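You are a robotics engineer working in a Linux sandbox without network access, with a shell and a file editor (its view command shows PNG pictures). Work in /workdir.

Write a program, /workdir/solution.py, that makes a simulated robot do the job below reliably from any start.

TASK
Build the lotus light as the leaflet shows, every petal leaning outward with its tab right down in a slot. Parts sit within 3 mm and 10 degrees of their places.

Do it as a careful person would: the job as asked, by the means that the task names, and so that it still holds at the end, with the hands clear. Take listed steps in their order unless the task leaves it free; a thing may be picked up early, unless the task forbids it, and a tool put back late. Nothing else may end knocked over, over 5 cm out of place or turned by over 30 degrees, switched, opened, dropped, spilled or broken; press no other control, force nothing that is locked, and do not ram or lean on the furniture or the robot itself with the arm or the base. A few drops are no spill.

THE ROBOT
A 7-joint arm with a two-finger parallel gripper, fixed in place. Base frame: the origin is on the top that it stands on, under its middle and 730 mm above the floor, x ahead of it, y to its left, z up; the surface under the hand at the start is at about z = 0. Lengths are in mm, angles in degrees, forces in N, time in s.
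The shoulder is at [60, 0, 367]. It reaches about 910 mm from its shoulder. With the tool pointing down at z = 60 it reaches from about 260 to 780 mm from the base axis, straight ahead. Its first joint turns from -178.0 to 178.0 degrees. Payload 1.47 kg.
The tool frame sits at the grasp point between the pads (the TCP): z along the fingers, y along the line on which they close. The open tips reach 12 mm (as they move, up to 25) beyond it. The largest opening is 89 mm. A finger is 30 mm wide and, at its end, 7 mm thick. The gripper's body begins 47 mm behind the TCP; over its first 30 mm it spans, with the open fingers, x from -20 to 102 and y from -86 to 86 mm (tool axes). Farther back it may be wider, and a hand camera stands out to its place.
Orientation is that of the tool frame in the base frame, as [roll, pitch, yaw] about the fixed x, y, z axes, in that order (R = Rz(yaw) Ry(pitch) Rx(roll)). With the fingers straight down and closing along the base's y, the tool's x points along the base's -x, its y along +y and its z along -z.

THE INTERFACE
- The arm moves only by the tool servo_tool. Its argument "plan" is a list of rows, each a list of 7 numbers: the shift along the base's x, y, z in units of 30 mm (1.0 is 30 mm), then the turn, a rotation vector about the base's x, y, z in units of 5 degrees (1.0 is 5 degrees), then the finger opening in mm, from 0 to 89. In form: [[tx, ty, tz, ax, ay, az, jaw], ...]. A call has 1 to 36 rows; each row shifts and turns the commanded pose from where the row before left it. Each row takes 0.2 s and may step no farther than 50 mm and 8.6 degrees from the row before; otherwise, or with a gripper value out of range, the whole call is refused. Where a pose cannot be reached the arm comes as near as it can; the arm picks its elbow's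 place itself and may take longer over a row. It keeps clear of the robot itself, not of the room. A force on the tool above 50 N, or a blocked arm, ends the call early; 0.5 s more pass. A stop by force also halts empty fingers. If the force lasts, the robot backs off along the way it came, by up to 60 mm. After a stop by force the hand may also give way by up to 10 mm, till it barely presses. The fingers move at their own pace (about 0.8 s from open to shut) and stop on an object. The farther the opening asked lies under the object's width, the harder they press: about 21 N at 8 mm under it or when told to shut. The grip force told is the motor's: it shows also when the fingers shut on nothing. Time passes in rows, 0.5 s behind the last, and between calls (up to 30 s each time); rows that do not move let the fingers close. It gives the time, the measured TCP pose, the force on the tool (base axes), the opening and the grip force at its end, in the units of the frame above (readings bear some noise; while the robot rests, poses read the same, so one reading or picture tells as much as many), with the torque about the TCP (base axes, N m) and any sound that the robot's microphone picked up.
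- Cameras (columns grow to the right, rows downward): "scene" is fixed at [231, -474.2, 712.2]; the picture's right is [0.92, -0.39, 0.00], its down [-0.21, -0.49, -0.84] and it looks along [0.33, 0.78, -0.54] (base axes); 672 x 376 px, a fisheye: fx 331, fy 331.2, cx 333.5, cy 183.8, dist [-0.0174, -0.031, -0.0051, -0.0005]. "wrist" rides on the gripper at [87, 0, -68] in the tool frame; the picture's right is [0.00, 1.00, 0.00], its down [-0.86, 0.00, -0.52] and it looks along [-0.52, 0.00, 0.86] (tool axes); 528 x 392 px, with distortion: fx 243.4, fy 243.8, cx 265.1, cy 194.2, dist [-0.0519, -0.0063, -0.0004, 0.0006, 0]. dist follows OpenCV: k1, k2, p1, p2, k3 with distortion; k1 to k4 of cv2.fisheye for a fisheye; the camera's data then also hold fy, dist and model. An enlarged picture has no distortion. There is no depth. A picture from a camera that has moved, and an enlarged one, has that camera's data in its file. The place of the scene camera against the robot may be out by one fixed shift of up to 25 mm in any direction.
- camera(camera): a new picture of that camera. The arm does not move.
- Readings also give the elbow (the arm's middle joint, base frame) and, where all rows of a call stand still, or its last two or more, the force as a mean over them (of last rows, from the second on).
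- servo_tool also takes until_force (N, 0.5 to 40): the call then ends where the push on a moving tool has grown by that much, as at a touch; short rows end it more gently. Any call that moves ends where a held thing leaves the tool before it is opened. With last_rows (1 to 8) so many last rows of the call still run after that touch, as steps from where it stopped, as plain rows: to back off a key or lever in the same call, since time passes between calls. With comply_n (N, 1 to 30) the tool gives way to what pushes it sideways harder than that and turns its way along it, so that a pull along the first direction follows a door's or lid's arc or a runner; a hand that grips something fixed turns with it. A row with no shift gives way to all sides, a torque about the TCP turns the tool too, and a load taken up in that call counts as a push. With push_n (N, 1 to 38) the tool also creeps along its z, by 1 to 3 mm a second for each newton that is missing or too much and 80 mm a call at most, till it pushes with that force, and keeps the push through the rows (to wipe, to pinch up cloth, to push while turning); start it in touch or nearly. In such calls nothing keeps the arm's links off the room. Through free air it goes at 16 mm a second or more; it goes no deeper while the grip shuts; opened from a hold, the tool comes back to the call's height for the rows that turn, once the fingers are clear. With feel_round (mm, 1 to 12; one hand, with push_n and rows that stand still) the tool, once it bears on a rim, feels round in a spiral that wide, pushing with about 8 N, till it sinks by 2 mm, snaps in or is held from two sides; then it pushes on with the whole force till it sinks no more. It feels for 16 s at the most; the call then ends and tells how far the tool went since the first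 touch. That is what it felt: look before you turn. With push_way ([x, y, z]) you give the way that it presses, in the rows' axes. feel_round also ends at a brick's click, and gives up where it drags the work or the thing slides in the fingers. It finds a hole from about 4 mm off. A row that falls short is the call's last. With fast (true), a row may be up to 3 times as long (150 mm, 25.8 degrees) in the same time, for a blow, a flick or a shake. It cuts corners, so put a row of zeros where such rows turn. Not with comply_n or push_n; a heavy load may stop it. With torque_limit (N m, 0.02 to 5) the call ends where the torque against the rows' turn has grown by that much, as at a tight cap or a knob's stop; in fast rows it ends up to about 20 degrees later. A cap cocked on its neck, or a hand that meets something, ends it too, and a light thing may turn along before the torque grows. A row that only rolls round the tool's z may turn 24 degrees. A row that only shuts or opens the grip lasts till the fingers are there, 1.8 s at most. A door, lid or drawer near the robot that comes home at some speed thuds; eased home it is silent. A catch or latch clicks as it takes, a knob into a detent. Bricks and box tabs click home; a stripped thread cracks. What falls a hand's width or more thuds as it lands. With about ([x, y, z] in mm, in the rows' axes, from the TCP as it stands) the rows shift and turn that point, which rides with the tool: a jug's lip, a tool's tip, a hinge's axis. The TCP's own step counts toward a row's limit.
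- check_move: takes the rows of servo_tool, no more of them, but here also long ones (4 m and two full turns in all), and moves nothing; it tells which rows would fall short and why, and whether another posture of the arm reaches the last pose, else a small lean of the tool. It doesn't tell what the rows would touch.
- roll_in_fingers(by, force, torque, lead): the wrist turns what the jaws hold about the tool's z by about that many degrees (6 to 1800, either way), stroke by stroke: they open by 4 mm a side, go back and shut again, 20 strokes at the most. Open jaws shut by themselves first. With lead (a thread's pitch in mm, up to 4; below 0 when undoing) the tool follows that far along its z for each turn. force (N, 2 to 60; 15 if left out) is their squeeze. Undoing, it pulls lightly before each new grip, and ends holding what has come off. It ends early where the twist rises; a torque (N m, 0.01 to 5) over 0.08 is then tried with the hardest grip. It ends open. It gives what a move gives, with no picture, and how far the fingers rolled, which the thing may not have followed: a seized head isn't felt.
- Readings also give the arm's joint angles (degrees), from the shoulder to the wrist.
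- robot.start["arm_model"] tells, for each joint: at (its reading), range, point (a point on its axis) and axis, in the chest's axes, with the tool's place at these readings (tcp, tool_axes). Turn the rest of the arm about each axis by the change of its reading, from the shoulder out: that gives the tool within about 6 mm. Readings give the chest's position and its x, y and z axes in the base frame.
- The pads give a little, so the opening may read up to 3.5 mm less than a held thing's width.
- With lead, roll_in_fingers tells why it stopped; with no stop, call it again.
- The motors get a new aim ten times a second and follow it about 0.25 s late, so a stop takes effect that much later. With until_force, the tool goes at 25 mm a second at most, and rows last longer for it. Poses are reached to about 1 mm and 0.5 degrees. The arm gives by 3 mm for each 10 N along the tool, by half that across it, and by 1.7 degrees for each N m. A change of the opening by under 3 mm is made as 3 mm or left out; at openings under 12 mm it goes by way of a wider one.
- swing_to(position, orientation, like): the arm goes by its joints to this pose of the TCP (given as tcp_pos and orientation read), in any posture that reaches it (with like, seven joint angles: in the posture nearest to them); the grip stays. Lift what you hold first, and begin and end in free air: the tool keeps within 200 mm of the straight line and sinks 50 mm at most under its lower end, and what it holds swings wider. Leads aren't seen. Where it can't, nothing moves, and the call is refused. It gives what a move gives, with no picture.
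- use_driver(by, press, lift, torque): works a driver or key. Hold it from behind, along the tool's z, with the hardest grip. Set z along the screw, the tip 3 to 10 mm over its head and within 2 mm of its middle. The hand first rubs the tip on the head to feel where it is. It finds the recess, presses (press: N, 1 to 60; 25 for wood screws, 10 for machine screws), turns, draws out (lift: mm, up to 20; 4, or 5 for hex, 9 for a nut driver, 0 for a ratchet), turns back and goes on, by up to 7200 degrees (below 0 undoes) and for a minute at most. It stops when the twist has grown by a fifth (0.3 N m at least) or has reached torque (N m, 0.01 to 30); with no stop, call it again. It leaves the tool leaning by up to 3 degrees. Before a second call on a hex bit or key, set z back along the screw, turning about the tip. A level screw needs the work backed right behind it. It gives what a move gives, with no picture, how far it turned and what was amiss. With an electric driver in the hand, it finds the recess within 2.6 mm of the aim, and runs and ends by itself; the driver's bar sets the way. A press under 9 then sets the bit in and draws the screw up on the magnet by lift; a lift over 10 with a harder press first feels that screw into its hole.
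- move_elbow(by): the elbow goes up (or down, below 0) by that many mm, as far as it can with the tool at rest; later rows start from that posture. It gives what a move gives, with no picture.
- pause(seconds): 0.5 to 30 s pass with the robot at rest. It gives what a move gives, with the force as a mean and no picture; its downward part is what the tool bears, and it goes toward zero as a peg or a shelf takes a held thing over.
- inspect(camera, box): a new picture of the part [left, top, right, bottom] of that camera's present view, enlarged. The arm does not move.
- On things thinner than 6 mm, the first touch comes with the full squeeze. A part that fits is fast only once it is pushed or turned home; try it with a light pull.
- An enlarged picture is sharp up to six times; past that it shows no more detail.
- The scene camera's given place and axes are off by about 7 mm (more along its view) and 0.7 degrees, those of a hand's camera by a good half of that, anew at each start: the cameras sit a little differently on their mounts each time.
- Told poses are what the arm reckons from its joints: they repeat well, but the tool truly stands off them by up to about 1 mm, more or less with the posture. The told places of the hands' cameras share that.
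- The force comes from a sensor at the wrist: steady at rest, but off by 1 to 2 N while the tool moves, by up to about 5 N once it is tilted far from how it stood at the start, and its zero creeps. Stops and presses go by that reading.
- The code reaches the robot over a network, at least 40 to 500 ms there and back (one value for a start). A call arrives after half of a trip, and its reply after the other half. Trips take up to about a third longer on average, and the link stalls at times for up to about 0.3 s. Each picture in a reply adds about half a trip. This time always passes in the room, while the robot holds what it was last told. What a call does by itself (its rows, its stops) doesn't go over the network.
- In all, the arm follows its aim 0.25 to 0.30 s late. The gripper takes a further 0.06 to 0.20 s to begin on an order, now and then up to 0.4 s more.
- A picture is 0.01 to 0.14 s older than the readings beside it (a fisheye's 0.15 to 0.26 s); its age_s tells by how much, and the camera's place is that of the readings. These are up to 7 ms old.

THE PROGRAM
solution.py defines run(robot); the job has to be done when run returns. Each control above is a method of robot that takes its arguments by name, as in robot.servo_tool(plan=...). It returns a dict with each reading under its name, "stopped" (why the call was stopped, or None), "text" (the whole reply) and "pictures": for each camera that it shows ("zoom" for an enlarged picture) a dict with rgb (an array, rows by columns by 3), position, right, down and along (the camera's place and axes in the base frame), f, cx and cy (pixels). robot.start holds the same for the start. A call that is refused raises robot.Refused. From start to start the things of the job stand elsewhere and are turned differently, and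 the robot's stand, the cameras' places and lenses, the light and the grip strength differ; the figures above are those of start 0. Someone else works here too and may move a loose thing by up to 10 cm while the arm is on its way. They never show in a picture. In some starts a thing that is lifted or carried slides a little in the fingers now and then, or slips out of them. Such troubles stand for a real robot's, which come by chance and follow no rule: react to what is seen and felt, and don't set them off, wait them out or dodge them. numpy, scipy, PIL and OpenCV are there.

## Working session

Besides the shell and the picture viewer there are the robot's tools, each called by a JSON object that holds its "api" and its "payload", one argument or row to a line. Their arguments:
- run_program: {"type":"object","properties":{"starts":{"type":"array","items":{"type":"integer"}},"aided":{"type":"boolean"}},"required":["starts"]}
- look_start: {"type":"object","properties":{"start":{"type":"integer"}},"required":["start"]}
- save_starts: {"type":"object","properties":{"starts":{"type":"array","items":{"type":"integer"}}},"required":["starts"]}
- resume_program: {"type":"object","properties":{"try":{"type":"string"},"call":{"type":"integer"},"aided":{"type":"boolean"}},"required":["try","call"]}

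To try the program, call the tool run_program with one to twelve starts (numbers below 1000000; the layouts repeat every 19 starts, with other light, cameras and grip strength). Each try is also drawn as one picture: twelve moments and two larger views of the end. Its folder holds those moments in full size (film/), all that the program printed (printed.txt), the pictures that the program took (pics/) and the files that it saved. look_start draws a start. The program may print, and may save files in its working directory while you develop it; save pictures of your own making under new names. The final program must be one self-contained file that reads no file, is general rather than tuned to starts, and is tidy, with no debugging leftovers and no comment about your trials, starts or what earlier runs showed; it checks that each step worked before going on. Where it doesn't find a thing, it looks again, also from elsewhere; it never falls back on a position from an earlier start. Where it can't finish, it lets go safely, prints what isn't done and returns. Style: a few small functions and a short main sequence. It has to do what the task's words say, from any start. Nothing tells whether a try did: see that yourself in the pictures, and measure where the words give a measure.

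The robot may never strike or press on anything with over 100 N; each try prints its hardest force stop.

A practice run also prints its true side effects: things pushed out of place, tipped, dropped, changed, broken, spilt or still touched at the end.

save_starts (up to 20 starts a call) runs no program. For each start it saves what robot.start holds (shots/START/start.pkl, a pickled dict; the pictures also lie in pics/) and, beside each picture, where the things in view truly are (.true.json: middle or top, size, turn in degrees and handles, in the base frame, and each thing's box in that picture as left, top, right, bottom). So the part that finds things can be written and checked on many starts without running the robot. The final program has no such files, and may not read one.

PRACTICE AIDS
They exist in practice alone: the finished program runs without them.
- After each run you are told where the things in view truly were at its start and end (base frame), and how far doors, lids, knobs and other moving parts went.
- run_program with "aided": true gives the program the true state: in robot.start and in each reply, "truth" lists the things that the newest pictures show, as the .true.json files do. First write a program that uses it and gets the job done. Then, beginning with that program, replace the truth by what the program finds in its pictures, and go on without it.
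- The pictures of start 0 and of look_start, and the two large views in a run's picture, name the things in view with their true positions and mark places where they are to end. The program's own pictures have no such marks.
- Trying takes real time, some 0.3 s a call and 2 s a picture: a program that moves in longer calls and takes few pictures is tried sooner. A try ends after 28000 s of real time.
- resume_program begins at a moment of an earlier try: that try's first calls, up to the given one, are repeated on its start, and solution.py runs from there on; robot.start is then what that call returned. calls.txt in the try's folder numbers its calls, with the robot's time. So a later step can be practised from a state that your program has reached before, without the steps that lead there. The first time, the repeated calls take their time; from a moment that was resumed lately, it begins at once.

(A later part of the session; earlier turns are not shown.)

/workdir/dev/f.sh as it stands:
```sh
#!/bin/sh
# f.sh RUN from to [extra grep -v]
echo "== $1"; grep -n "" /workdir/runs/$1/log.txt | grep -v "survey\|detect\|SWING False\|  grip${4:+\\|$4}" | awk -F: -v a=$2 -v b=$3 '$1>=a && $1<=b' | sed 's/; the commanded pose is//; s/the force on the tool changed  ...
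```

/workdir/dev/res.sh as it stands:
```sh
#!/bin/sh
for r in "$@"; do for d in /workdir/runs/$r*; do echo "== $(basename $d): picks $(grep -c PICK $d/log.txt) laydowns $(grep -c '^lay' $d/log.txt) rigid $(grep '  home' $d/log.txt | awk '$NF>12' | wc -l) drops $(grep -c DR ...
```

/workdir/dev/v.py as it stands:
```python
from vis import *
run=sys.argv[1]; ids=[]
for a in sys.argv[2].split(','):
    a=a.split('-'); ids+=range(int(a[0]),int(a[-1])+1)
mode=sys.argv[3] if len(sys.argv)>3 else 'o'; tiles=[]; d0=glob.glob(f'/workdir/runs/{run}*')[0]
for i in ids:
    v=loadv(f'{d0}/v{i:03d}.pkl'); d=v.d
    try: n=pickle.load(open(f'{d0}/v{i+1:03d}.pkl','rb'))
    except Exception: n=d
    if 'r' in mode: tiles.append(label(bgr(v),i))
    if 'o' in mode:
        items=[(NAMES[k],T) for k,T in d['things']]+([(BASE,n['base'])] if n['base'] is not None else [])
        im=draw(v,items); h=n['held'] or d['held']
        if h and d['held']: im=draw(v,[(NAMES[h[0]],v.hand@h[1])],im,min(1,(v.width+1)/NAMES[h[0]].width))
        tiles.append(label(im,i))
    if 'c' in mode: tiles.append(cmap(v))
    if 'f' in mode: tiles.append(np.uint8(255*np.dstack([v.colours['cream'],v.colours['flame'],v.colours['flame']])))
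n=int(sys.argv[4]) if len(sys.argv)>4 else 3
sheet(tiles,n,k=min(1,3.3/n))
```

{"api": "run_program", "payload": {
  "starts": [39,40,41,42,43,44,45,46,47,48,49,50]
}}

```text
start 39: the program ran to its end; ended at 1037 s after 700 calls; force stops 0; side effects: none; picture: runs/040_start39/film.png
truly, at the start (base frame, mm): electric tea light middle [618.0, -61.0, 25.0], turned -45.0 degrees; pink lotus petal middle [160.0, 156.0, 40.0], turned -45.0 degrees; pink lotus petal middle [204.0, 212.0, 22.0], turned -170.0 degrees; pink lotus petal middle [288.0, 284.0, 40.0], turned -45.0 degrees; pink lotus petal middle [270.0, 110.0, 40.0], turned -45.0 degrees; pink lotus petal middle [334.0, 174.0, 40.0], turned -45.0 degrees; white lotus petal middle [545.0, -378.0, 4.0], turned -108.0 degrees; white lotus petal middle [710.0, -266.0, 45.0], turned -45.0 degrees; white lotus petal middle [819.0, -144.0, 9.0], turned 35.0 degrees; white lotus petal middle [607.0, -227.0, 45.0], turned -45.0 degrees; white lotus petal middle [671.0, -163.0, 45.0], turned -45.0 degrees; lotus base middle [452.0, -43.0, 16.0], turned -45.0 degrees; lotus project board middle [477.0, -18.0, 11.0], turned -45.0 degrees
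truly, at the end (base frame, mm): electric tea light middle [454.0, -44.0, 37.0], turned -53.0 degrees; pink lotus petal middle [386.0, -10.0, 44.0], turned 153.0 degrees; pink lotus petal middle [400.0, -98.0, 44.0], turned -135.0 degrees; pink lotus petal middle [488.0, -112.0, 44.0], turned -63.0 degrees; pink lotus petal middle [465.0, 30.0, 44.0], turned 81.0 degrees; pink lotus petal middle [528.0, -32.0, 44.0], turned 9.0 degrees; white lotus petal middle [411.0, -51.0, 49.0], turned -171.0 degrees; white lotus petal middle [447.0, -87.0, 49.0], turned -99.0 degrees; white lotus petal middle [434.0, -6.0, 49.0], turned 117.0 degrees; white lotus petal middle [492.0, -64.0, 49.0], turned -27.0 degrees; white lotus petal middle [484.0, -14.0, 49.0], turned 45.0 degrees; lotus base middle [453.0, -44.0, 16.0], turned -45.0 degrees; lotus project board middle [478.0, -20.0, 11.0], turned -45.0 degrees; lotus leaflet middle [664.0, 169.0, 133.0], turned -45.0 degrees
Looking again: the tea light did not go into its seat.
The lotus light is built.

start 40: the program ran to its end; ended at 672 s after 533 calls; force stops 0; side effects: none; picture: runs/040_start40/film.png
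truly, at the start (base frame, mm): electric tea light middle [393.0, -205.0, 25.0], turned -139.0 degrees; pink lotus petal middle [224.0, 297.0, 40.0], turned -90.0 degrees; pink lotus petal middle [323.0, 292.0, 21.0], turned 52.0 degrees; pink lotus petal middle [404.0, 297.0, 40.0], turned -90.0 degrees; pink lotus petal middle [269.0, 187.0, 40.0], turned -90.0 degrees; pink lotus petal middle [359.0, 187.0, 40.0], turned -90.0 degrees; white lotus petal middle [224.0, -390.0, 45.0], turned -90.0 degrees; white lotus petal middle [314.0, -390.0, 45.0], turned -90.0 degrees; white lotus petal middle [504.0, -332.0, 6.0], turned 57.0 degrees; white lotus petal middle [269.0, -290.0, 45.0], turned -90.0 degrees; white lotus petal middle [359.0, -290.0, 45.0], turned -90.0 degrees; lotus leaflet middle [595.0, -59.0, 133.0], turned -89.0 degrees; lotus project board middle [324.0, -50.0, 11.0], turned -90.0 degrees; lotus base middle [289.0, -50.0, 16.0], turned -90.0 degrees
truly, at the end (base frame, mm): electric tea light middle [289.0, -50.0, 37.0], turned -128.0 degrees; pink lotus petal middle [350.0, -95.0, 44.0], turned -36.0 degrees; pink lotus petal middle [213.0, -50.0, 44.0], turned 180.0 degrees; pink lotus petal middle [266.0, 21.0, 44.0], turned 108.0 degrees; pink lotus petal middle [350.0, -6.0, 44.0], turned 36.0 degrees; pink lotus petal middle [266.0, -123.0, 44.0], turned -108.0 degrees; white lotus petal middle [332.0, -51.0, 49.0], turned 0.0 degrees; white lotus petal middle [303.0, -10.0, 49.0], turned 72.0 degrees; white lotus petal middle [255.0, -26.0, 49.0], turned 144.0 degrees; white lotus petal middle [302.0, -92.0, 49.0], turned -72.0 degrees; white lotus petal middle [254.0, -76.0, 49.0], turned -144.0 degrees; lotus base middle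 [289.0, -51.0, 16.0], turned -90.0 degrees; lotus project board middle [324.0, -50.0, 11.0], turned -90.0 degrees; lotus leaflet middle [595.0, -59.0, 133.0], turned -89.0 degrees
The lotus light is built.

start 41: the program ran to its end; ended at 981 s after 633 calls; force stops 0; side effects: none; picture: runs/040_start41/film.png
truly, at the start (base frame, mm): electric tea light middle [648.0, -94.0, 25.0], turned 42.0 degrees; pink lotus petal middle [160.0, 156.0, 40.0], turned -45.0 degrees; pink lotus petal middle [229.0, 190.0, 10.0], turned -156.0 degrees; pink lotus petal middle [304.0, 318.0, 13.0], turned 94.0 degrees; pink lotus petal middle [270.0, 110.0, 40.0], turned -45.0 degrees; pink lotus petal middle [334.0, 174.0, 40.0], turned -45.0 degrees; white lotus petal middle [646.0, -329.0, 45.0], turned -45.0 degrees; white lotus petal middle [710.0, -266.0, 45.0], turned -45.0 degrees; white lotus petal middle [774.0, -202.0, 45.0], turned -45.0 degrees; white lotus petal middle [607.0, -227.0, 45.0], turned -45.0 degrees; white lotus petal middle [671.0, -163.0, 45.0], turned -45.0 degrees; lotus base middle [452.0, -43.0, 16.0], turned -45.0 degrees; lotus project board middle [477.0, -18.0, 11.0], turned -45.0 degrees; lotus leaflet middle [668.0, 172.0, 133.0], turned -46.0 degrees
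truly, at the end (base frame, mm): electric tea light middle [449.0, -43.0, 37.0], turned 35.0 degrees; pink lotus petal middle [466.0, 31.0, 44.0], turned 76.0 degrees; pink lotus petal middle [390.0, -92.0, 44.0], turned -140.0 degrees; pink lotus petal middle [384.0, -3.0, 44.0], turned 148.0 degrees; pink lotus petal middle [524.0, -38.0, 44.0], turned 4.0 degrees; pink lotus petal middle [477.0, -113.0, 44.0], turned -68.0 degrees; white lotus petal middle [481.0, -16.0, 49.0], turned 40.0 degrees; white lotus petal middle [432.0, -4.0, 49.0], turned 112.0 degrees; white lotus petal middle [406.0, -46.0, 49.0], turned -176.0 degrees; white lotus petal middle [484.0, -66.0, 49.0], turned -32.0 degrees; white lotus petal middle [438.0, -84.0, 50.0], turned -104.0 degrees; lotus base middle [448.0, -43.0, 16.0], turned -50.0 degrees; lotus project board middle [477.0, -19.0, 11.0], turned -45.0 degrees
Looking again: the fingers met something on the way to the pink petal.
Looking again: the fingers met something on the way to the pink petal.
Looking again: the pink petal has left the fingers.
The lotus light is built.

start 42: the program ran to its end; ended at 959 s after 646 calls; force stops 0; side effects: none; picture: runs/040_start42/film.png
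truly, at the start (base frame, mm): electric tea light middle [378.0, 204.0, 25.0], turned -89.0 degrees; pink lotus petal middle [-52.0, 368.0, 40.0], turned -45.0 degrees; pink lotus petal middle [12.0, 432.0, 40.0], turned -45.0 degrees; pink lotus petal middle [109.0, 508.0, 10.0], turned 20.0 degrees; pink lotus petal middle [54.0, 317.0, 16.0], turned 71.0 degrees; pink lotus petal middle [121.0, 386.0, 40.0], turned -45.0 degrees; white lotus petal middle [371.0, -132.0, 9.0], turned 178.0 degrees; white lotus petal middle [498.0, -54.0, 45.0], turned -45.0 degrees; white lotus petal middle [561.0, 10.0, 45.0], turned -45.0 degrees; white lotus petal middle [342.0, -51.0, 10.0], turned -137.0 degrees; white lotus petal middle [459.0, 49.0, 45.0], turned -45.0 degrees; lotus leaflet middle [508.0, 331.0, 133.0], turned -45.0 degrees; lotus base middle [240.0, 169.0, 16.0], turned -45.0 degrees; lotus project board middle [264.0, 194.0, 11.0], turned -45.0 degrees
truly, at the end (base frame, mm): electric tea light middle [242.0, 171.0, 37.0], turned -78.0 degrees; pink lotus petal middle [317.0, 183.0, 44.0], turned 9.0 degrees; pink lotus petal middle [253.0, 245.0, 44.0], turned 81.0 degrees; pink lotus petal middle [175.0, 204.0, 44.0], turned 153.0 degrees; pink lotus petal middle [189.0, 116.0, 44.0], turned -135.0 degrees; pink lotus petal middle [277.0, 103.0, 44.0], turned -63.0 degrees; white lotus petal middle [236.0, 128.0, 49.0], turned -99.0 degrees; white lotus petal middle [281.0, 151.0, 49.0], turned -27.0 degrees; white lotus petal middle [200.0, 163.0, 49.0], turned -171.0 degrees; white lotus petal middle [223.0, 209.0, 49.0], turned 117.0 degrees; white lotus petal middle [273.0, 201.0, 49.0], turned 45.0 degrees; lotus base middle [242.0,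 170.0, 16.0], turned -45.0 degrees; lotus project board middle [264.0, 194.0, 11.0], turned -45.0 degrees; lotus leaflet middle [508.0, 331.0, 133.0], turned -45.0 degrees
Looking again: the white petal has left the fingers.
solution.py:1479: UserWarning: Gimbal lock detected. Setting third angle to zero since it is not possible to uniquely determine all angles.
  DEBUG('PICK', plan.thing[0].name, inv(bench.board) @ plan.thing[1], 'hold', [h is plan.hold for h in plan.thing[0].holds].index(True), inv(plan.grasp) @ plan.hold.frame @ DOWN, 'lean', lean(plan.thing[1] @ plan.grasp), time.process_time())
The lotus light is built.

start 43: the program ran to its end; ended at 738 s after 573 calls; force stops 0; side effects: none; picture: runs/040_start43/film.png
truly, at the start (base frame, mm): electric tea light middle [426.0, -413.0, 25.0], turned 12.0 degrees; pink lotus petal middle [224.0, -3.0, 40.0], turned -90.0 degrees; pink lotus petal middle [326.0, -19.0, 17.0], turned 62.0 degrees; pink lotus petal middle [404.0, -3.0, 40.0], turned -90.0 degrees; pink lotus petal middle [269.0, -113.0, 40.0], turned -90.0 degrees; pink lotus petal middle [359.0, -113.0, 40.0], turned -90.0 degrees; white lotus petal middle [224.0, -690.0, 45.0], turned -90.0 degrees; white lotus petal middle [314.0, -690.0, 45.0], turned -90.0 degrees; white lotus petal middle [474.0, -659.0, 8.0], turned 155.0 degrees; white lotus petal middle [269.0, -590.0, 45.0], turned -90.0 degrees; white lotus petal middle [359.0, -590.0, 45.0], turned -90.0 degrees; lotus base middle [289.0, -350.0, 16.0], turned -90.0 degrees; lotus project board middle [324.0, -350.0, 11.0], turned -90.0 degrees
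truly, at the end (base frame, mm): electric tea light middle [290.0, -352.0, 37.0], turned 5.0 degrees; pink lotus petal middle [352.0, -395.0, 44.0], turned -35.0 degrees; pink lotus petal middle [264.0, -281.0, 44.0], turned 109.0 degrees; pink lotus petal middle [214.0, -354.0, 44.0], turned -179.0 degrees; pink lotus petal middle [268.0, -425.0, 44.0], turned -107.0 degrees; pink lotus petal middle [350.0, -306.0, 44.0], turned 37.0 degrees; white lotus petal middle [304.0, -393.0, 49.0], turned -71.0 degrees; white lotus petal middle [255.0, -378.0, 49.0], turned -143.0 degrees; white lotus petal middle [254.0, -328.0, 49.0], turned 145.0 degrees; white lotus petal middle [333.0, -351.0, 49.0], turned 1.0 degrees; white lotus petal middle [302.0, -311.0, 49.0], turned 73.0 degrees; lotus base middle [290.0, -352.0, 16.0], turned -89.0 degrees; lotus project board middle [324.0, -350.0, 11.0], turned -90.0 degrees
Looking again: the pink petal is no longer where it was.
The lotus light is built.

start 44: the program ran to its end; ended at 751 s after 606 calls; force stops 0; side effects: none; picture: runs/040_start44/film.png
truly, at the start (base frame, mm): electric tea light middle [450.0, -116.0, 25.0], turned -98.0 degrees; pink lotus petal middle [180.0, 312.0, 10.0], turned 147.0 degrees; pink lotus petal middle [314.0, 297.0, 40.0], turned -90.0 degrees; pink lotus petal middle [404.0, 297.0, 40.0], turned -90.0 degrees; pink lotus petal middle [269.0, 187.0, 40.0], turned -90.0 degrees; pink lotus petal middle [359.0, 187.0, 40.0], turned -90.0 degrees; white lotus petal middle [224.0, -390.0, 45.0], turned -90.0 degrees; white lotus petal middle [314.0, -390.0, 45.0], turned -90.0 degrees; white lotus petal middle [404.0, -390.0, 45.0], turned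 -90.0 degrees; white lotus petal middle [269.0, -290.0, 45.0], turned -90.0 degrees; white lotus petal middle [359.0, -290.0, 45.0], turned -90.0 degrees; lotus base middle [289.0, -50.0, 16.0], turned -90.0 degrees; lotus project board middle [324.0, -50.0, 11.0], turned -90.0 degrees; lotus leaflet middle [596.0, -53.0, 133.0], turned -91.0 degrees
truly, at the end (base frame, mm): electric tea light middle [286.0, -56.0, 37.0], turned -66.0 degrees; pink lotus petal middle [211.0, -46.0, 44.0], turned 172.0 degrees; pink lotus petal middle [353.0, -20.0, 44.0], turned 28.0 degrees; pink lotus petal middle [273.0, 19.0, 44.0], turned 100.0 degrees; pink lotus petal middle [340.0, -109.0, 44.0], turned -44.0 degrees; pink lotus petal middle [253.0, -124.0, 44.0], turned -116.0 degrees; white lotus petal middle [329.0, -62.0, 49.0], turned -8.0 degrees; white lotus petal middle [304.0, -18.0, 50.0], turned 64.0 degrees; white lotus petal middle [256.0, -27.0, 50.0], turned 136.0 degrees; white lotus petal middle [293.0, -99.0, 49.0], turned -80.0 degrees; white lotus petal middle [248.0, -76.0, 49.0], turned -152.0 degrees; lotus base middle [286.0, -56.0, 16.0], turned -98.0 degrees; lotus project board middle [324.0, -50.0, 11.0], turned -90.0 degrees; lotus leaflet middle [596.0, -53.0, 133.0], turned -91.0 degrees
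Looking again: the pink petal has slid in the fingers.
The lotus light is built.

start 45: the program ran to its end; ended at 930 s after 690 calls; force stops 0; side effects: none; picture: runs/040_start45/film.png
truly, at the start (base frame, mm): electric tea light middle [408.0, -151.0, 25.0], turned 72.0 degrees; pink lotus petal middle [172.0, 356.0, 14.0], turned 23.0 degrees; pink lotus petal middle [314.0, 347.0, 40.0], turned -90.0 degrees; pink lotus petal middle [404.0, 347.0, 40.0], turned -90.0 degrees; pink lotus petal middle [269.0, 237.0, 40.0], turned -90.0 degrees; pink lotus petal middle [359.0, 237.0, 40.0], turned -90.0 degrees; white lotus petal middle [224.0, -340.0, 45.0], turned -90.0 degrees; white lotus petal middle [314.0, -340.0, 45.0], turned -90.0 degrees; white lotus petal middle [469.0, -325.0, 10.0], turned 14.0 degrees; white lotus petal middle [269.0, -240.0, 45.0], turned -90.0 degrees; white lotus petal middle [359.0, -240.0, 45.0], turned -90.0 degrees; lotus leaflet middle [597.0, -32.0, 133.0], turned -92.0 degrees; lotus project board middle [324.0, 0.0, 11.0], turned -90.0 degrees; lotus base middle [289.0, 0.0, 16.0], turned -90.0 degrees
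truly, at the end (base frame, mm): electric tea light middle [286.0, 4.0, 37.0], turned 77.0 degrees; pink lotus petal middle [211.0, -9.0, 44.0], turned -171.0 degrees; pink lotus petal middle [354.0, -30.0, 44.0], turned -27.0 degrees; pink lotus petal middle [275.0, -71.0, 44.0], turned -99.0 degrees; pink lotus petal middle [339.0, 58.0, 44.0], turned 45.0 degrees; pink lotus petal middle [251.0, 71.0, 44.0], turned 117.0 degrees; white lotus petal middle [328.0, 11.0, 49.0], turned 9.0 degrees; white lotus petal middle [292.0, 46.0, 49.0], turned 81.0 degrees; white lotus petal middle [247.0, 23.0, 49.0], turned 153.0 degrees; white lotus petal middle [305.0, -34.0, 49.0], turned -63.0 degrees; white lotus petal middle [256.0, -27.0, 49.0], turned -135.0 degrees; lotus base middle [286.0, 4.0, 16.0], turned -81.0 degrees; lotus project board middle [324.0, 0.0, 11.0], turned -90.0 degrees; lotus leaflet middle [597.0, -32.0, 133.0], turned -92.0 degrees
Looking again: the pink petal did not come free.
Looking again: the white petal did not go into its seat.
Looking again: the white petal has left the fingers.
Looking again: the white petal does not sit right.
The lotus light is built.

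start 46: the program ran to its end; ended at 816 s after 584 calls; force stops 0; side effects: none; picture: runs/040_start46/film.png
truly, at the start (base frame, mm): electric tea light middle [455.0, 83.0, 25.0], turned 92.0 degrees; pink lotus petal middle [157.0, 519.0, 7.0], turned 80.0 degrees; pink lotus petal middle [314.0, 497.0, 40.0], turned -90.0 degrees; pink lotus petal middle [404.0, 497.0, 40.0], turned -90.0 degrees; pink lotus petal middle [276.0, 402.0, 22.0], turned 30.0 degrees; pink lotus petal middle [359.0, 387.0, 40.0], turned -90.0 degrees; white lotus petal middle [224.0, -190.0, 45.0], turned -90.0 degrees; white lotus petal middle [314.0, -190.0, 45.0], turned -90.0 degrees; white lotus petal middle [404.0, -190.0, 45.0], turned -90.0 degrees; white lotus petal middle [269.0, -90.0, 45.0], turned -90.0 degrees; white lotus petal middle [359.0, -90.0, 45.0], turned -90.0 degrees; lotus leaflet middle [595.0, 156.0, 133.0], turned -90.0 degrees; lotus project board middle [324.0, 150.0, 11.0], turned -90.0 degrees; lotus base middle [289.0, 150.0, 16.0], turned -90.0 degrees
truly, at the end (base frame, mm): electric tea light middle [287.0, 137.0, 37.0], turned 86.0 degrees; pink lotus petal middle [212.0, 142.0, 44.0], turned 176.0 degrees; pink lotus petal middle [352.0, 177.0, 44.0], turned 32.0 degrees; pink lotus petal middle [269.0, 211.0, 44.0], turned 104.0 degrees; pink lotus petal middle [260.0, 67.0, 44.0], turned -112.0 degrees; pink lotus petal middle [346.0, 88.0, 44.0], turned -40.0 degrees; white lotus petal middle [330.0, 134.0, 49.0], turned -4.0 degrees; white lotus petal middle [298.0, 96.0, 49.0], turned -76.0 degrees; white lotus petal middle [251.0, 114.0, 49.0], turned -148.0 degrees; white lotus petal middle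 [304.0, 177.0, 49.0], turned 68.0 degrees; white lotus petal middle [254.0, 164.0, 49.0], turned 140.0 degrees; lotus base middle [288.0, 137.0, 16.0], turned -94.0 degrees; lotus project board middle [325.0, 148.0, 11.0], turned -90.0 degrees
Looking again: the pink petal has left the fingers.
The lotus light is built.

start 47: the program ran to its end; ended at 627 s after 518 calls; force stops 0; side effects: none; picture: runs/040_start47/film.png
truly, at the start (base frame, mm): electric tea light middle [440.0, -120.0, 25.0], turned -164.0 degrees; pink lotus petal middle [224.0, 247.0, 40.0], turned -90.0 degrees; pink lotus petal middle [314.0, 247.0, 40.0], turned -90.0 degrees; pink lotus petal middle [404.0, 247.0, 40.0], turned -90.0 degrees; pink lotus petal middle [269.0, 137.0, 40.0], turned -90.0 degrees; pink lotus petal middle [359.0, 137.0, 40.0], turned -90.0 degrees; white lotus petal middle [224.0, -440.0, 45.0], turned -90.0 degrees; white lotus petal middle [314.0, -440.0, 45.0], turned -90.0 degrees; white lotus petal middle [404.0, -440.0, 45.0], turned -90.0 degrees; white lotus petal middle [269.0, -340.0, 45.0], turned -90.0 degrees; white lotus petal middle [359.0, -340.0, 45.0], turned -90.0 degrees; lotus leaflet middle [589.0, -100.0, 133.0], turned -90.0 degrees; lotus project board middle [324.0, -100.0, 11.0], turned -90.0 degrees; lotus base middle [289.0, -100.0, 16.0], turned -90.0 degrees
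truly, at the end (base frame, mm): electric tea light middle [289.0, -99.0, 37.0], turned -178.0 degrees; pink lotus petal middle [351.0, -144.0, 44.0], turned -36.0 degrees; pink lotus petal middle [266.0, -171.0, 44.0], turned -108.0 degrees; pink lotus petal middle [214.0, -99.0, 44.0], turned 180.0 degrees; pink lotus petal middle [352.0, -55.0, 44.0], turned 36.0 degrees; pink lotus petal middle [267.0, -27.0, 44.0], turned 108.0 degrees; white lotus petal middle [333.0, -100.0, 49.0], turned 0.0 degrees; white lotus petal middle [304.0, -59.0, 49.0], turned 72.0 degrees; white lotus petal middle [256.0, -75.0, 50.0], turned 144.0 degrees; white lotus petal middle [303.0, -140.0, 49.0], turned -72.0 degrees; white lotus petal middle [255.0, -124.0, 49.0], turned -144.0 degrees; lotus base middle [290.0, -99.0, 16.0], turned -90.0 degrees; lotus project board middle [324.0, -100.0, 11.0], turned -90.0 degrees; lotus leaflet middle [589.0, -100.0, 133.0], turned -90.0 degrees
The lotus light is built.

start 48: the program ran to its end; ended at 961 s after 715 calls; force stops 0; side effects: none; picture: runs/040_start48/film.png
truly, at the start (base frame, mm): electric tea light middle [424.0, -468.0, 25.0], turned 98.0 degrees; pink lotus petal middle [209.0, 21.0, 22.0], turned 122.0 degrees; pink lotus petal middle [314.0, -3.0, 40.0], turned -90.0 degrees; pink lotus petal middle [404.0, -3.0, 40.0], turned -90.0 degrees; pink lotus petal middle [269.0, -113.0, 40.0], turned -90.0 degrees; pink lotus petal middle [359.0, -113.0, 40.0], turned -90.0 degrees; white lotus petal middle [224.0, -690.0, 45.0], turned -90.0 degrees; white lotus petal middle [314.0, -690.0, 45.0], turned -90.0 degrees; white lotus petal middle [404.0, -690.0, 45.0], turned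 -90.0 degrees; white lotus petal middle [269.0, -590.0, 45.0], turned -90.0 degrees; white lotus petal middle [359.0, -590.0, 45.0], turned -90.0 degrees; lotus leaflet middle [603.0, -311.0, 133.0], turned -90.0 degrees; lotus project board middle [324.0, -350.0, 11.0], turned -90.0 degrees; lotus base middle [289.0, -350.0, 16.0], turned -90.0 degrees
truly, at the end (base frame, mm): electric tea light middle [292.0, -355.0, 37.0], turned -134.0 degrees; pink lotus petal middle [268.0, -283.0, 44.0], turned 109.0 degrees; pink lotus petal middle [270.0, -428.0, 44.0], turned -107.0 degrees; pink lotus petal middle [217.0, -356.0, 44.0], turned -179.0 degrees; pink lotus petal middle [355.0, -399.0, 44.0], turned -35.0 degrees; pink lotus petal middle [353.0, -310.0, 44.0], turned 37.0 degrees; white lotus petal middle [258.0, -331.0, 50.0], turned 145.0 degrees; white lotus petal middle [305.0, -314.0, 49.0], turned 73.0 degrees; white lotus petal middle [258.0, -381.0, 49.0], turned -143.0 degrees; white lotus petal middle [307.0, -396.0, 49.0], turned -71.0 degrees; white lotus petal middle [335.0, -355.0, 49.0], turned 1.0 degrees; lotus base middle [293.0, -355.0, 16.0], turned -89.0 degrees; lotus project board middle [324.0, -350.0, 11.0], turned -90.0 degrees
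Looking again: the tea light did not go into its seat.
Looking again: the fingers met something on the way to the pink petal.
Looking again: the fingers met something on the way to the pink petal.
The lotus light is built.

start 49: the program ran to its end; ended at 809 s after 550 calls; force stops 0; side effects: none; picture: runs/040_start49/film.png
truly, at the start (base frame, mm): electric tea light middle [447.0, -187.0, 25.0], turned 169.0 degrees; pink lotus petal middle [224.0, 197.0, 40.0], turned -90.0 degrees; pink lotus petal middle [314.0, 197.0, 40.0], turned -90.0 degrees; pink lotus petal middle [483.0, 211.0, 8.0], turned 77.0 degrees; pink lotus petal middle [269.0, 87.0, 40.0], turned -90.0 degrees; pink lotus petal middle [359.0, 87.0, 40.0], turned -90.0 degrees; white lotus petal middle [224.0, -490.0, 45.0], turned -90.0 degrees; white lotus petal middle [314.0, -490.0, 45.0], turned -90.0 degrees; white lotus petal middle [459.0, -443.0, 10.0], turned 88.0 degrees; white lotus petal middle [269.0, -390.0, 45.0], turned -90.0 degrees; white lotus petal middle [359.0, -390.0, 45.0], turned -90.0 degrees; lotus base middle [289.0, -150.0, 16.0], turned -90.0 degrees; lotus project board middle [324.0, -150.0, 11.0], turned -90.0 degrees; lotus leaflet middle [596.0, -134.0, 133.0], turned -90.0 degrees
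truly, at the end (base frame, mm): electric tea light middle [288.0, -149.0, 37.0], turned 163.0 degrees; pink lotus petal middle [349.0, -194.0, 44.0], turned -37.0 degrees; pink lotus petal middle [264.0, -221.0, 44.0], turned -109.0 degrees; pink lotus petal middle [212.0, -148.0, 44.0], turned 179.0 degrees; pink lotus petal middle [350.0, -105.0, 44.0], turned 35.0 degrees; pink lotus petal middle [266.0, -76.0, 44.0], turned 107.0 degrees; white lotus petal middle [331.0, -149.0, 49.0], turned -1.0 degrees; white lotus petal middle [302.0, -108.0, 49.0], turned 71.0 degrees; white lotus petal middle [254.0, -123.0, 49.0], turned 144.0 degrees; white lotus petal middle [301.0, -190.0, 49.0], turned -73.0 degrees; white lotus petal middle [253.0, -174.0, 49.0], turned -145.0 degrees; lotus base middle [288.0, -149.0, 16.0], turned -91.0 degrees; lotus project board middle [324.0, -150.0, 11.0], turned -90.0 degrees; lotus leaflet middle [596.0, -134.0, 133.0], turned -90.0 degrees
The lotus light is built.

start 50: the program ran to its end; ended at 907 s after 635 calls; force stops 0; side effects: none; picture: runs/040_start50/film.png
truly, at the start (base frame, mm): electric tea light middle [441.0, 116.0, 25.0], turned -45.0 degrees; pink lotus petal middle [-16.0, 333.0, 40.0], turned -45.0 degrees; pink lotus petal middle [44.0, 422.0, 22.0], turned 117.0 degrees; pink lotus petal middle [139.0, 477.0, 12.0], turned -131.0 degrees; pink lotus petal middle [93.0, 287.0, 40.0], turned -45.0 degrees; pink lotus petal middle [157.0, 351.0, 40.0], turned -45.0 degrees; white lotus petal middle [469.0, -153.0, 45.0], turned -45.0 degrees; white lotus petal middle [533.0, -89.0, 45.0], turned -45.0 degrees; white lotus petal middle [691.0, 56.0, 4.0], turned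 31.0 degrees; white lotus petal middle [431.0, -50.0, 45.0], turned -45.0 degrees; white lotus petal middle [494.0, 13.0, 45.0], turned -45.0 degrees; lotus base middle [275.0, 134.0, 16.0], turned -45.0 degrees; lotus project board middle [300.0, 158.0, 11.0], turned -45.0 degrees
truly, at the end (base frame, mm): electric tea light middle [275.0, 134.0, 37.0], turned -41.0 degrees; pink lotus petal middle [349.0, 147.0, 44.0], turned 10.0 degrees; pink lotus petal middle [285.0, 209.0, 44.0], turned 82.0 degrees; pink lotus petal middle [222.0, 80.0, 44.0], turned -134.0 degrees; pink lotus petal middle [310.0, 67.0, 44.0], turned -62.0 degrees; pink lotus petal middle [207.0, 167.0, 44.0], turned 154.0 degrees; white lotus petal middle [232.0, 127.0, 49.0], turned -170.0 degrees; white lotus petal middle [255.0, 172.0, 49.0], turned 118.0 degrees; white lotus petal middle [269.0, 91.0, 49.0], turned -98.0 degrees; white lotus petal middle [304.0, 165.0, 49.0], turned 46.0 degrees; white lotus petal middle [313.0, 115.0, 49.0], turned -26.0 degrees; lotus base middle [275.0, 134.0, 16.0], turned -44.0 degrees; lotus project board middle [300.0, 158.0, 11.0], turned -45.0 degrees; lotus leaflet middle [487.0, 346.0, 133.0], turned -45.0 degrees
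Looking again: the white petal has left the fingers.
The lotus light is built.
```

```bash
cd /workdir; ls start0/pics shots | head -30; cat shots/0/pics/*wrist.true.json 2>/dev/null | head -c 1500; echo; sh dev/res.sh 040
```

```text
shots:
0
1
10
11
12
13
14
15
16
17
18
2
3
4
5
6
7
8
9

start0/pics:
000_scene.json
000_scene.png
000_wrist.json
000_wrist.png
{"time_s": 0.0, "things": [{"name": "electric tea light", "centre": [407.0, -196.0, 25.0], "size": [38.0, 38.0, 37.0], "yaw": -118.0, "tilt": 0, "foot_top_z": [6.0, 43.0], "box": [178, 71, 211, 104]}, {"name": "pink lotus petal", "centre": [404.0, 297.0, 40.0], "size": [52.0, 56.0, 66.0], "yaw": -90.0, "tilt": 2, "foot_top_z": [6.0, 75.0], "box": [544, 85, 562, 122]}, {"name": "pink lotus petal", "centre": [269.0, 187.0, 40.0], "size": [52.0, 56.0, 66.0], "yaw": -90.0, "tilt": 2, "foot_top_z": [6.0, 75.0], "box": [512, -17, 533, 8]}, {"name": "pink lotus petal", "centre": [359.0, 187.0, 40.0], "size": [52.0, 56.0, 66.0], "yaw": -90.0, "tilt": 2, "foot_top_z": [6.0, 75.0], "box": [489, 28, 519, 83]}, {"name": "white lotus petal", "centre": [224.0, -390.0, 45.0], "size": [26.0, 42.0, 75.0], "yaw": -90.0, "tilt": 2, "foot_top_z": [7.0, 83.0]}, {"name": "white lotus petal", "centre": [314.0, -390.0, 45.0], "size": [26.0, 42.0, 75.0], "yaw": -90.0, "tilt": 2, "foot_top_z": [7.0, 83.0], "box": [-18, -13, 48, 44]}, {"name": "white lotus petal", "centre": [505.0, -340.0, 6.0], "size": [26.0, 42.0, 75.0], "yaw": 44.0, "tilt": 79, "foot_top_z": [-14.0, 26.0], "box": [89, 134, 137, 170]}, {"name": "white lotus petal", "centre": [269.0, -290.0, 45.0], "size": [26.0, 42.0, 75.0], "yaw": -90.0, "tilt": 2, "foot_top_z": [7.0, 83.0], "box": [68, -36, 109, -18]}, {"name": "white lotus petal", "centre": [359.0, -290.0, 45.0], "size":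 [26.0, 42.0, 75.0], "yaw": -90.0, "tilt": 2, "foot_top_z": [
== 040_start39: picks 14 laydowns 3 rigid 3 drops 0 t 1033.10
122:!! the tea light did not go into its seat.
839:!! The lotus light is built.
== 040_start40: picks 12 laydowns 1 rigid 1 drops 0 t 668.80
587:!! The lotus light is built.
== 040_start41: picks 16 laydowns 2 rigid 3 drops 0 t 977.10
326:!! the fingers met something on the way to the pink petal.
351:!! the fingers met something on the way to the pink petal.
380:!! the pink petal has left the fingers.
682:!! The lotus light is built.
== 040_start42: picks 15 laydowns 3 rigid 2 drops 0 t 955.00
231:SWING True [ 39. -50.   0. 135. -72.  11. -41.] [  60.    3.  -56.  145. -155.  -42.   47.] [   4.  -46.   18.  113. -147.  -21.   50.] None
485:!! the white petal has left the fingers.
689:!! The lotus light is built.
== 040_start43: picks 13 laydowns 1 rigid 4 drops 0 t 734.20
255:!! the pink petal is no longer where it was.
589:!! The lotus light is built.
== 040_start44: picks 13 laydowns 2 rigid 1 drops 0 t 747.90
414:!! the pink petal has slid in the fingers.
729:!! The lotus light is built.
== 040_start45: picks 14 laydowns 2 rigid 2 drops 0 t 925.80
298:!! the pink petal did not come free.
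651:!! the white petal did not go into its seat.
660:!! the white petal has left the fingers.
776:!! the white petal does not sit right.
794:!! The lotus light is built.
== 040_start46: picks 14 laydowns 2 rigid 4 drops 0 t 811.00
225:!! the pink petal has left the fingers.
629:!! The lotus light is built.
== 040_start47: picks 11 laydowns 0 rigid 4 drops 0 t 623.80
580:!! The lotus light is built.
== 040_start48: picks 15 laydowns 2 rigid 4 drops 0 t 956.90
178:!! the tea light did not go into its seat.
454:!! the fingers met something on the way to the pink petal.
467:!! the fingers met something on the way to the pink petal.
791:!! The lotus light is built.
== 040_start49: picks 12 laydowns 1 rigid 5 drops 0 t 805.30
572:!! The lotus light is built.
== 040_start50: picks 15 laydowns 3 rigid 4 drops 0 t 902.00
393:!! the white petal has left the fingers.
642:!! The lotus light is built.
```

View /workdir/start0/pics/000_wrist.png

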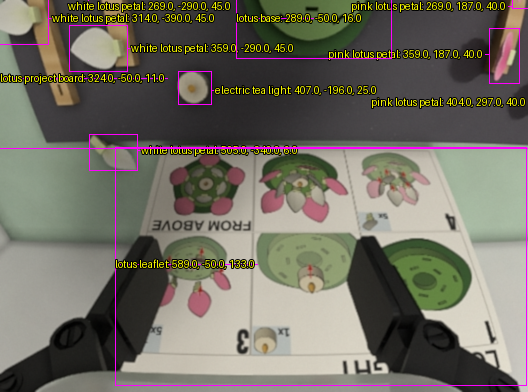

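```bash
cd /workdir; sh dev/f.sh 040_start39 20 150 | cut -c1-130 | head -130
```

```text
== 040_start39
25:PICK tea light [ 69.87 -131.02 6.38]<[-58.7 -0.6 -0.5] hold 0 [-5. 0. 18.06]<[60. 0. 0.] lean 0.73 11.12
26: reach 1 True [ -2. 26. -4. 107. 2. 48. 126.]
27:photo 13 82.50 [613. -64.6 189.7]<[-133.8 -0.1 -179.3]
28: seen [0.74 0.21 0.8 ]<[0. 0.4 0.5] 0.80
29:photo 14 84.10 [615.1 -64.7 86.6]<[-133.8 0.1 -179.9]
30: seen [1.38 0.42 1.16]<[-0. 0.4 0.5] 0.79
31: closed 38.00 17.50 [0.10 0.10 0.20]
33:photo 15 96.50 [613.8 -64.6 71.3]<[-133.8 0. -179.9]
34: held [-0.41 -0.4 -0.81]<[0.5 0.1 0.2] 0.61 38.00 17.50
35: reach 3 True [ -2. 40. -4. 107. 5. 34. 124.]
36:place tea light [-5.32 0.15 34.88]<[-120.3 0. -179.8] True True
38:photo 16 100.90 [448.7 -46.4 72.8]<[-135.5 -0.1 -179.8]
39: held [-0.44 -0.74 0.52]<[ 6.2 1.9 -3.4] 0.39 38.00 17.30
40:photo 17 100.90 [448.7 -46.4 72.8]<[-135.5 -0.1 -179.8]
41: base [-0.21 -0.18 0.35]<[-0. -0. -0.] 0.96
43:photo 18 104.50 [446.9 -47.7 72.1]<[-142.1 3.6 179.7]
44: held [-0.2 -0.32 0.33]<[ 0. -0.3 -0.2] 0.41 38.00 17.50
45: base [-0.05 0.15 -0.45]<[ 0. -0. 0.] 0.96
46: foot [ 0.03 -0.62 12.47]<[-0.2 -0.4 -0.3] [-0.30 0.40 -0.10]
48:photo 19 106.20 [447.9 -47.4 62.6]<[-142.1 3.7 179.1]
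49: held [-0.23 -0.36 0.29]<[ 0.2 0.3 -0.1] 0.43 38.00 17.70
50: base [ 0.1 -0.28 0.07]<[ 0. -0. 0.] 0.96
51: foot [ 0.34 -0.12 3.2 ]<[0. 0.3 0. ] [0.00 -0.10 -0.30]
52: move 108.10 short by [-0.32 -0.38 4.02] stopped in row 4: force
54:photo 20 108.10 [447.1 -47.5 59.4]<[-142.1 3.7 179.1]
55: held [-0.18 -0.25 0.21]<[ 0.2 0.1 -0. ] 0.44 38.00 17.70
56: base [-0.04 0.13 -0.03]<[-0. -0. -0.] 0.97
57: foot [-0.45 -0.7 0.24]<[ 0.2 0.4 -0. ] [0.00 0.00 0.20]
59:photo 21 112.10 [447.5 -47.1 77.9]<[-142.2 3.7 179.1]
60: held [-0.08 -0.05 0.09]<[-0. 0.1 -0. ] 0.46 38.00 17.60
61: base [-0.1 0.11 -0.09]<[0. 0. 0.] 0.97
62: foot [-0.29 -0.23 18.92]<[ 0. 0.5 -0. ] [-0.20 -0.10 -0.20]
64:photo 22 114.00 [446.7 -46.6 61.6]<[-142.1 4. 179.7]
65: held [-0.09 -0.2 0.09]<[ 0.1 -0. -0.1] 0.44 38.00 17.50
66: base [ 0.08 -0.27 0.02]<[ 0. -0. 0.] 0.96
67: foot [-0.29 -0.17 2.72]<[ 0.2 -0.2 -0.3] [0.00 -0.10 -0.10]
68: move 115.90 short by [-0.11 -0.21 4.63] stopped in row 4: force
70:photo 23 115.90 [447. -46.9 59.5]<[-142.1 4. 179.7]
71: held [-0.05 -0.09 0.05]<[0.2 0.1 0. ] 0.45 38.00 17.70
72: base [ 0.1 0.02 -0.28]<[0. 0. 0.] 0.96
73: foot [-0. -0.56 0.94]<[ 0.3 -0.2 -0.3] [-0.10 -0.30 0.50]
75:photo 24 119.80 [446.9 -46.4 77.8]<[-142.1 4. 179.7]
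76: held [0.02 0.08 0.03]<[-0. -0.1 0. ] 0.47 38.00 17.10
77: base [0.04 0.09 0.21]<[-0. 0. -0.] 0.97
78: foot [-1.05 -0.09 19.06]<[ 0.4 -0.3 -0.2] [0.00 0.20 -0.40]
80:photo 25 121.80 [448.8 -46.4 61.6]<[-142.6 4.1 179.2]
81: held [-0.02 -0.12 0.06]<[-0. -0.1 -0.1] 0.45 38.00 18.00
82: base [ 0.17 0.11 -0.06]<[ 0. -0. -0.] 0.97
83: foot [0.11 0.27 2.98]<[-0.2 0. 0.1] [-0.20 0.00 -0.40]
84: move 123.40 short by [-0.23 -0.2 5.88] stopped in row 3: force
86:photo 26 123.40 [448.4 -46.8 60.5]<[-142.6 4.1 179.2]
87: held [-0.04 -0.05 0.05]<[ 0.1 0. -0. ] 0.46 38.00 16.90
88: base [-0.37 -0.11 0.09]<[ 0. -0. 0.] 0.97
89: foot [-0.12 0.1 1.84]<[-0.1 0. 0. ] [-0.20 -0.10 0.70]
91:photo 27 127.40 [448.2 -46.8 77.9]<[-142.6 4.1 179.2]
92: held [ 0.05 0.12 -0.03]<[-0.2 0. 0.1] 0.47 38.00 17.50
93: base [ 0.13 -0.04 -0.14]<[-0. 0. -0.] 0.97
94: foot [ 0.14 0.08 19.34]<[-0.3 0. 0.2] [0.10 0.10 -0.10]
96:photo 28 129.60 [446.9 -46.1 61.6]<[-142.1 4.1 179.2]
97: held [-0.01 -0.07 -0.01]<[-0. -0. -0.1] 0.46 38.00 17.40
98: base [-0.21 0.15 0.05]<[0. 0. 0.] 0.96
99: foot [0.49 0.46 2.99]<[ 0.2 -0. 0.1] [0.00 -0.30 0.00]
100: move 131.20 short by [ 0.49 -0.13 5.49] stopped in row 3: force
102:photo 29 131.20 [446.8 -46.5 60.1]<[-142.1 4.1 179.2]
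103: held [ 1.17 1.78 -1.44]<[ 0.2 -1.7 3.7] 0.59 38.00 17.20
104: base [0.01 0.04 0.02]<[-0. 0. -0.] 0.96
105: foot [1.69 1.81 0.03]<[ 0.5 -1.7 3.7] [-0.50 -0.30 0.30]
107:photo 30 135.00 [446.4 -46.7 77.8]<[-142.1 4.2 179.2]
108: held [ 0.06 0.08 -0.08]<[-0.1 -0. 0. ] 0.57 38.00 17.40
109: base [ 0.23 -0.05 -0.02]<[ 0. -0. -0.] 0.96
110: foot [-0.31 1.48 17.69]<[ 0.4 -1.8 3.9] [-0.20 0.20 -0.30]
112:photo 31 136.90 [449.6 -46.8 63.1]<[-142.7 0.2 -179.7]
113: held [-0.04 -0.05 0.04]<[ 0.2 0.1 -0. ] 0.58 38.00 17.40
114: base [-0.03 -0.48 0.07]<[-0. -0. -0.] 0.97
115: foot [0.3 0.07 2.5 ]<[ 0. -0.2 0. ] [-0.50 0.10 -0.20]
116: move 138.70 short by [0.1 0.01 4.69] stopped in row 3: force
118:photo 32 138.70 [449.5 -46.8 61.3]<[-142.6 0.2 -179.7]
119: held [0.04 0.06 0. ]<[-0. -0.2 0.2] 0.60 38.00 17.70
120: base [-0.17 0.25 -0.02]<[ 0. -0. -0.] 0.97
121: foot [0.54 0.13 0.72]<[ 0.1 -0.3 0.2] [-0.10 -0.10 0.10]
122:!! Looking again: the tea light did not go into its seat.
124:photo 33 143.50 [448.9 -47. 79.6]<[-142.7 0.2 -179.7]
125: held [-0.32 -0.47 0.4 ]<[ 0.1 1.7 -3. ] 0.40 38.00 17.30
126: leg [ 6. -2. -12. 144. -1. 37. 136.] [ 24. 26. -42. 114. -152. -47. -72.] z 189.00 254.00 lean 41 len 452.00 2.00
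129: reach 1 True [ 23. 26. -42. 114. -152. -48. -72.]
130:place tea light [-4.54 0.14 34.34]<[-127.5 -1.7 177.2] True True
132:photo 34 156.20 [446.5 -47.8 190.1]<[-142.8 3.2 179.7]
133: held [-0.07 -0.09 0.05]<[-0.7 0.2 -0. ] 0.47 38.00 17.20
134:photo 35 156.20 [446.5 -47.8 190.1]<[-142.8 3.2 179.7]
135: base [ 0.01 -0.07 0.13]<[ 0. 0. -0.] 0.97
137:photo 36 164.60 [446.7 -47.3 72.4]<[-142.3 3.6 179.8]
138: held [-0.15 -0.29 0.33]<[ 0. -0.2 -0.2] 0.41 38.00 17.20
139: base [ 0.26 0.15 -0.07]<[-0. -0. -0.] 0.96
140: foot [-0.48 -0.4 12.86]<[-0.1 -0.3 0. ] [-0.20 -0.10 -0.30]
142:photo 37 166.10 [447.7 -47.4 62.1]<[-142.3 3.5 179.8]
143: held [-0.18 -0.36 0.3 ]<[ 0.1 -0.2 -0.2] 0.43 38.00 17.00
144: base [ 0.04 -0.33 -0.21]<[ 0. -0. 0.] 0.97
145: foot [ 0.18 -0.51 3.06]<[-0. -0.4 -0.3] [-0.20 0.00 -0.30]
146: move 168.00 short by [-0.65 -0.01 4.76] stopped in row 4: force
148:photo 38 168.00 [447.2 -47.1 59.8]<[-142.3 3.7 179.3]
149: held [-0.14 -0.15 0.19]<[ 0. -0.2 0.2] 0.44 38.00 17.70
150: base [-0.07 0.28 0.3 ]<[-0. -0. -0.] 0.97
```

```bash
cd /workdir; python dev/v.py 040_start39 15,16,20,29 ro 4; sh dev/f.sh 040_start48 60 215 | grep -v "base\|reach" | cut -c1-110 | awk 'NR<16 || NR>85'
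```

```text
== 040_start48
60: foot [ 5.22 -0.06 -8.51]<[-1. -3.4 -0.5] [0.20 0.40 0.20]
62:photo 21 112.90 [ 283.4 -346.2 72.6]<[ 150.7 4.1 -179.4]
63: held [ 0.07 -0.07 -0.05]<[ 0.1 -0. -0.1] 0.47 37.80 21.30
65: foot [5.15 0.43 9.68]<[-1. -3.4 -0.7] [0.40 0.00 -0.40]
67:photo 22 114.30 [ 279. -345.6 66.3]<[151.6 1. 179.7]
68: held [ 0.05 0.02 -0.07]<[0.1 0. 0. ] 0.47 37.80 20.90
70: foot [-0.19 -0.59 2.59]<[ 0. -0.2 0.1] [-0.30 0.00 -0.20]
71: move 116.40 short by [0.54 0.1 1.44] stopped in row 5: force
73:photo 23 116.40 [ 280.2 -345.1 61.2]<[151.5 0.9 179.7]
74: held [-0.04 0.05 0.02]<[-0. 0.3 0.1] 0.59 37.80 21.50
76: foot [ 0.57 0.35 -2.62]<[-0.1 0.2 0.2] [0.30 0.00 0.50]
77: move 117.80 short by [ 0.7 -0.35 6.82] stopped in row 2: force
79:photo 24 117.80 [ 280.2 -345.3 61.1]<[151.5 0.9 179.7]
80: held [-0.19 0.03 0.05]<[0. 0.8 0. ] 0.57 37.80 21.10
193:photo 45 199.30 [ 351.3 -159.3 328. ]<[-148.5 15.2 -179.8]
209:photo 46 219.60 [ 271.5 -253.1 327.6]<[101.5 15. 180. ]
210:photo 47 229.80 [ 349.9 -376.5 337.1]<[156.5 -15. 180. ]
211:photo 48 232.60 [ 203.9 -401.9 328.2]<[-148.3 14.8 179.9]
214:PICK tea light [110.2 305.63 6.76]<[172. 0.9 0.2] hold 0 [-5. 0. 18.06]<[60. 0. 0.] lean 0.93 34.79
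```

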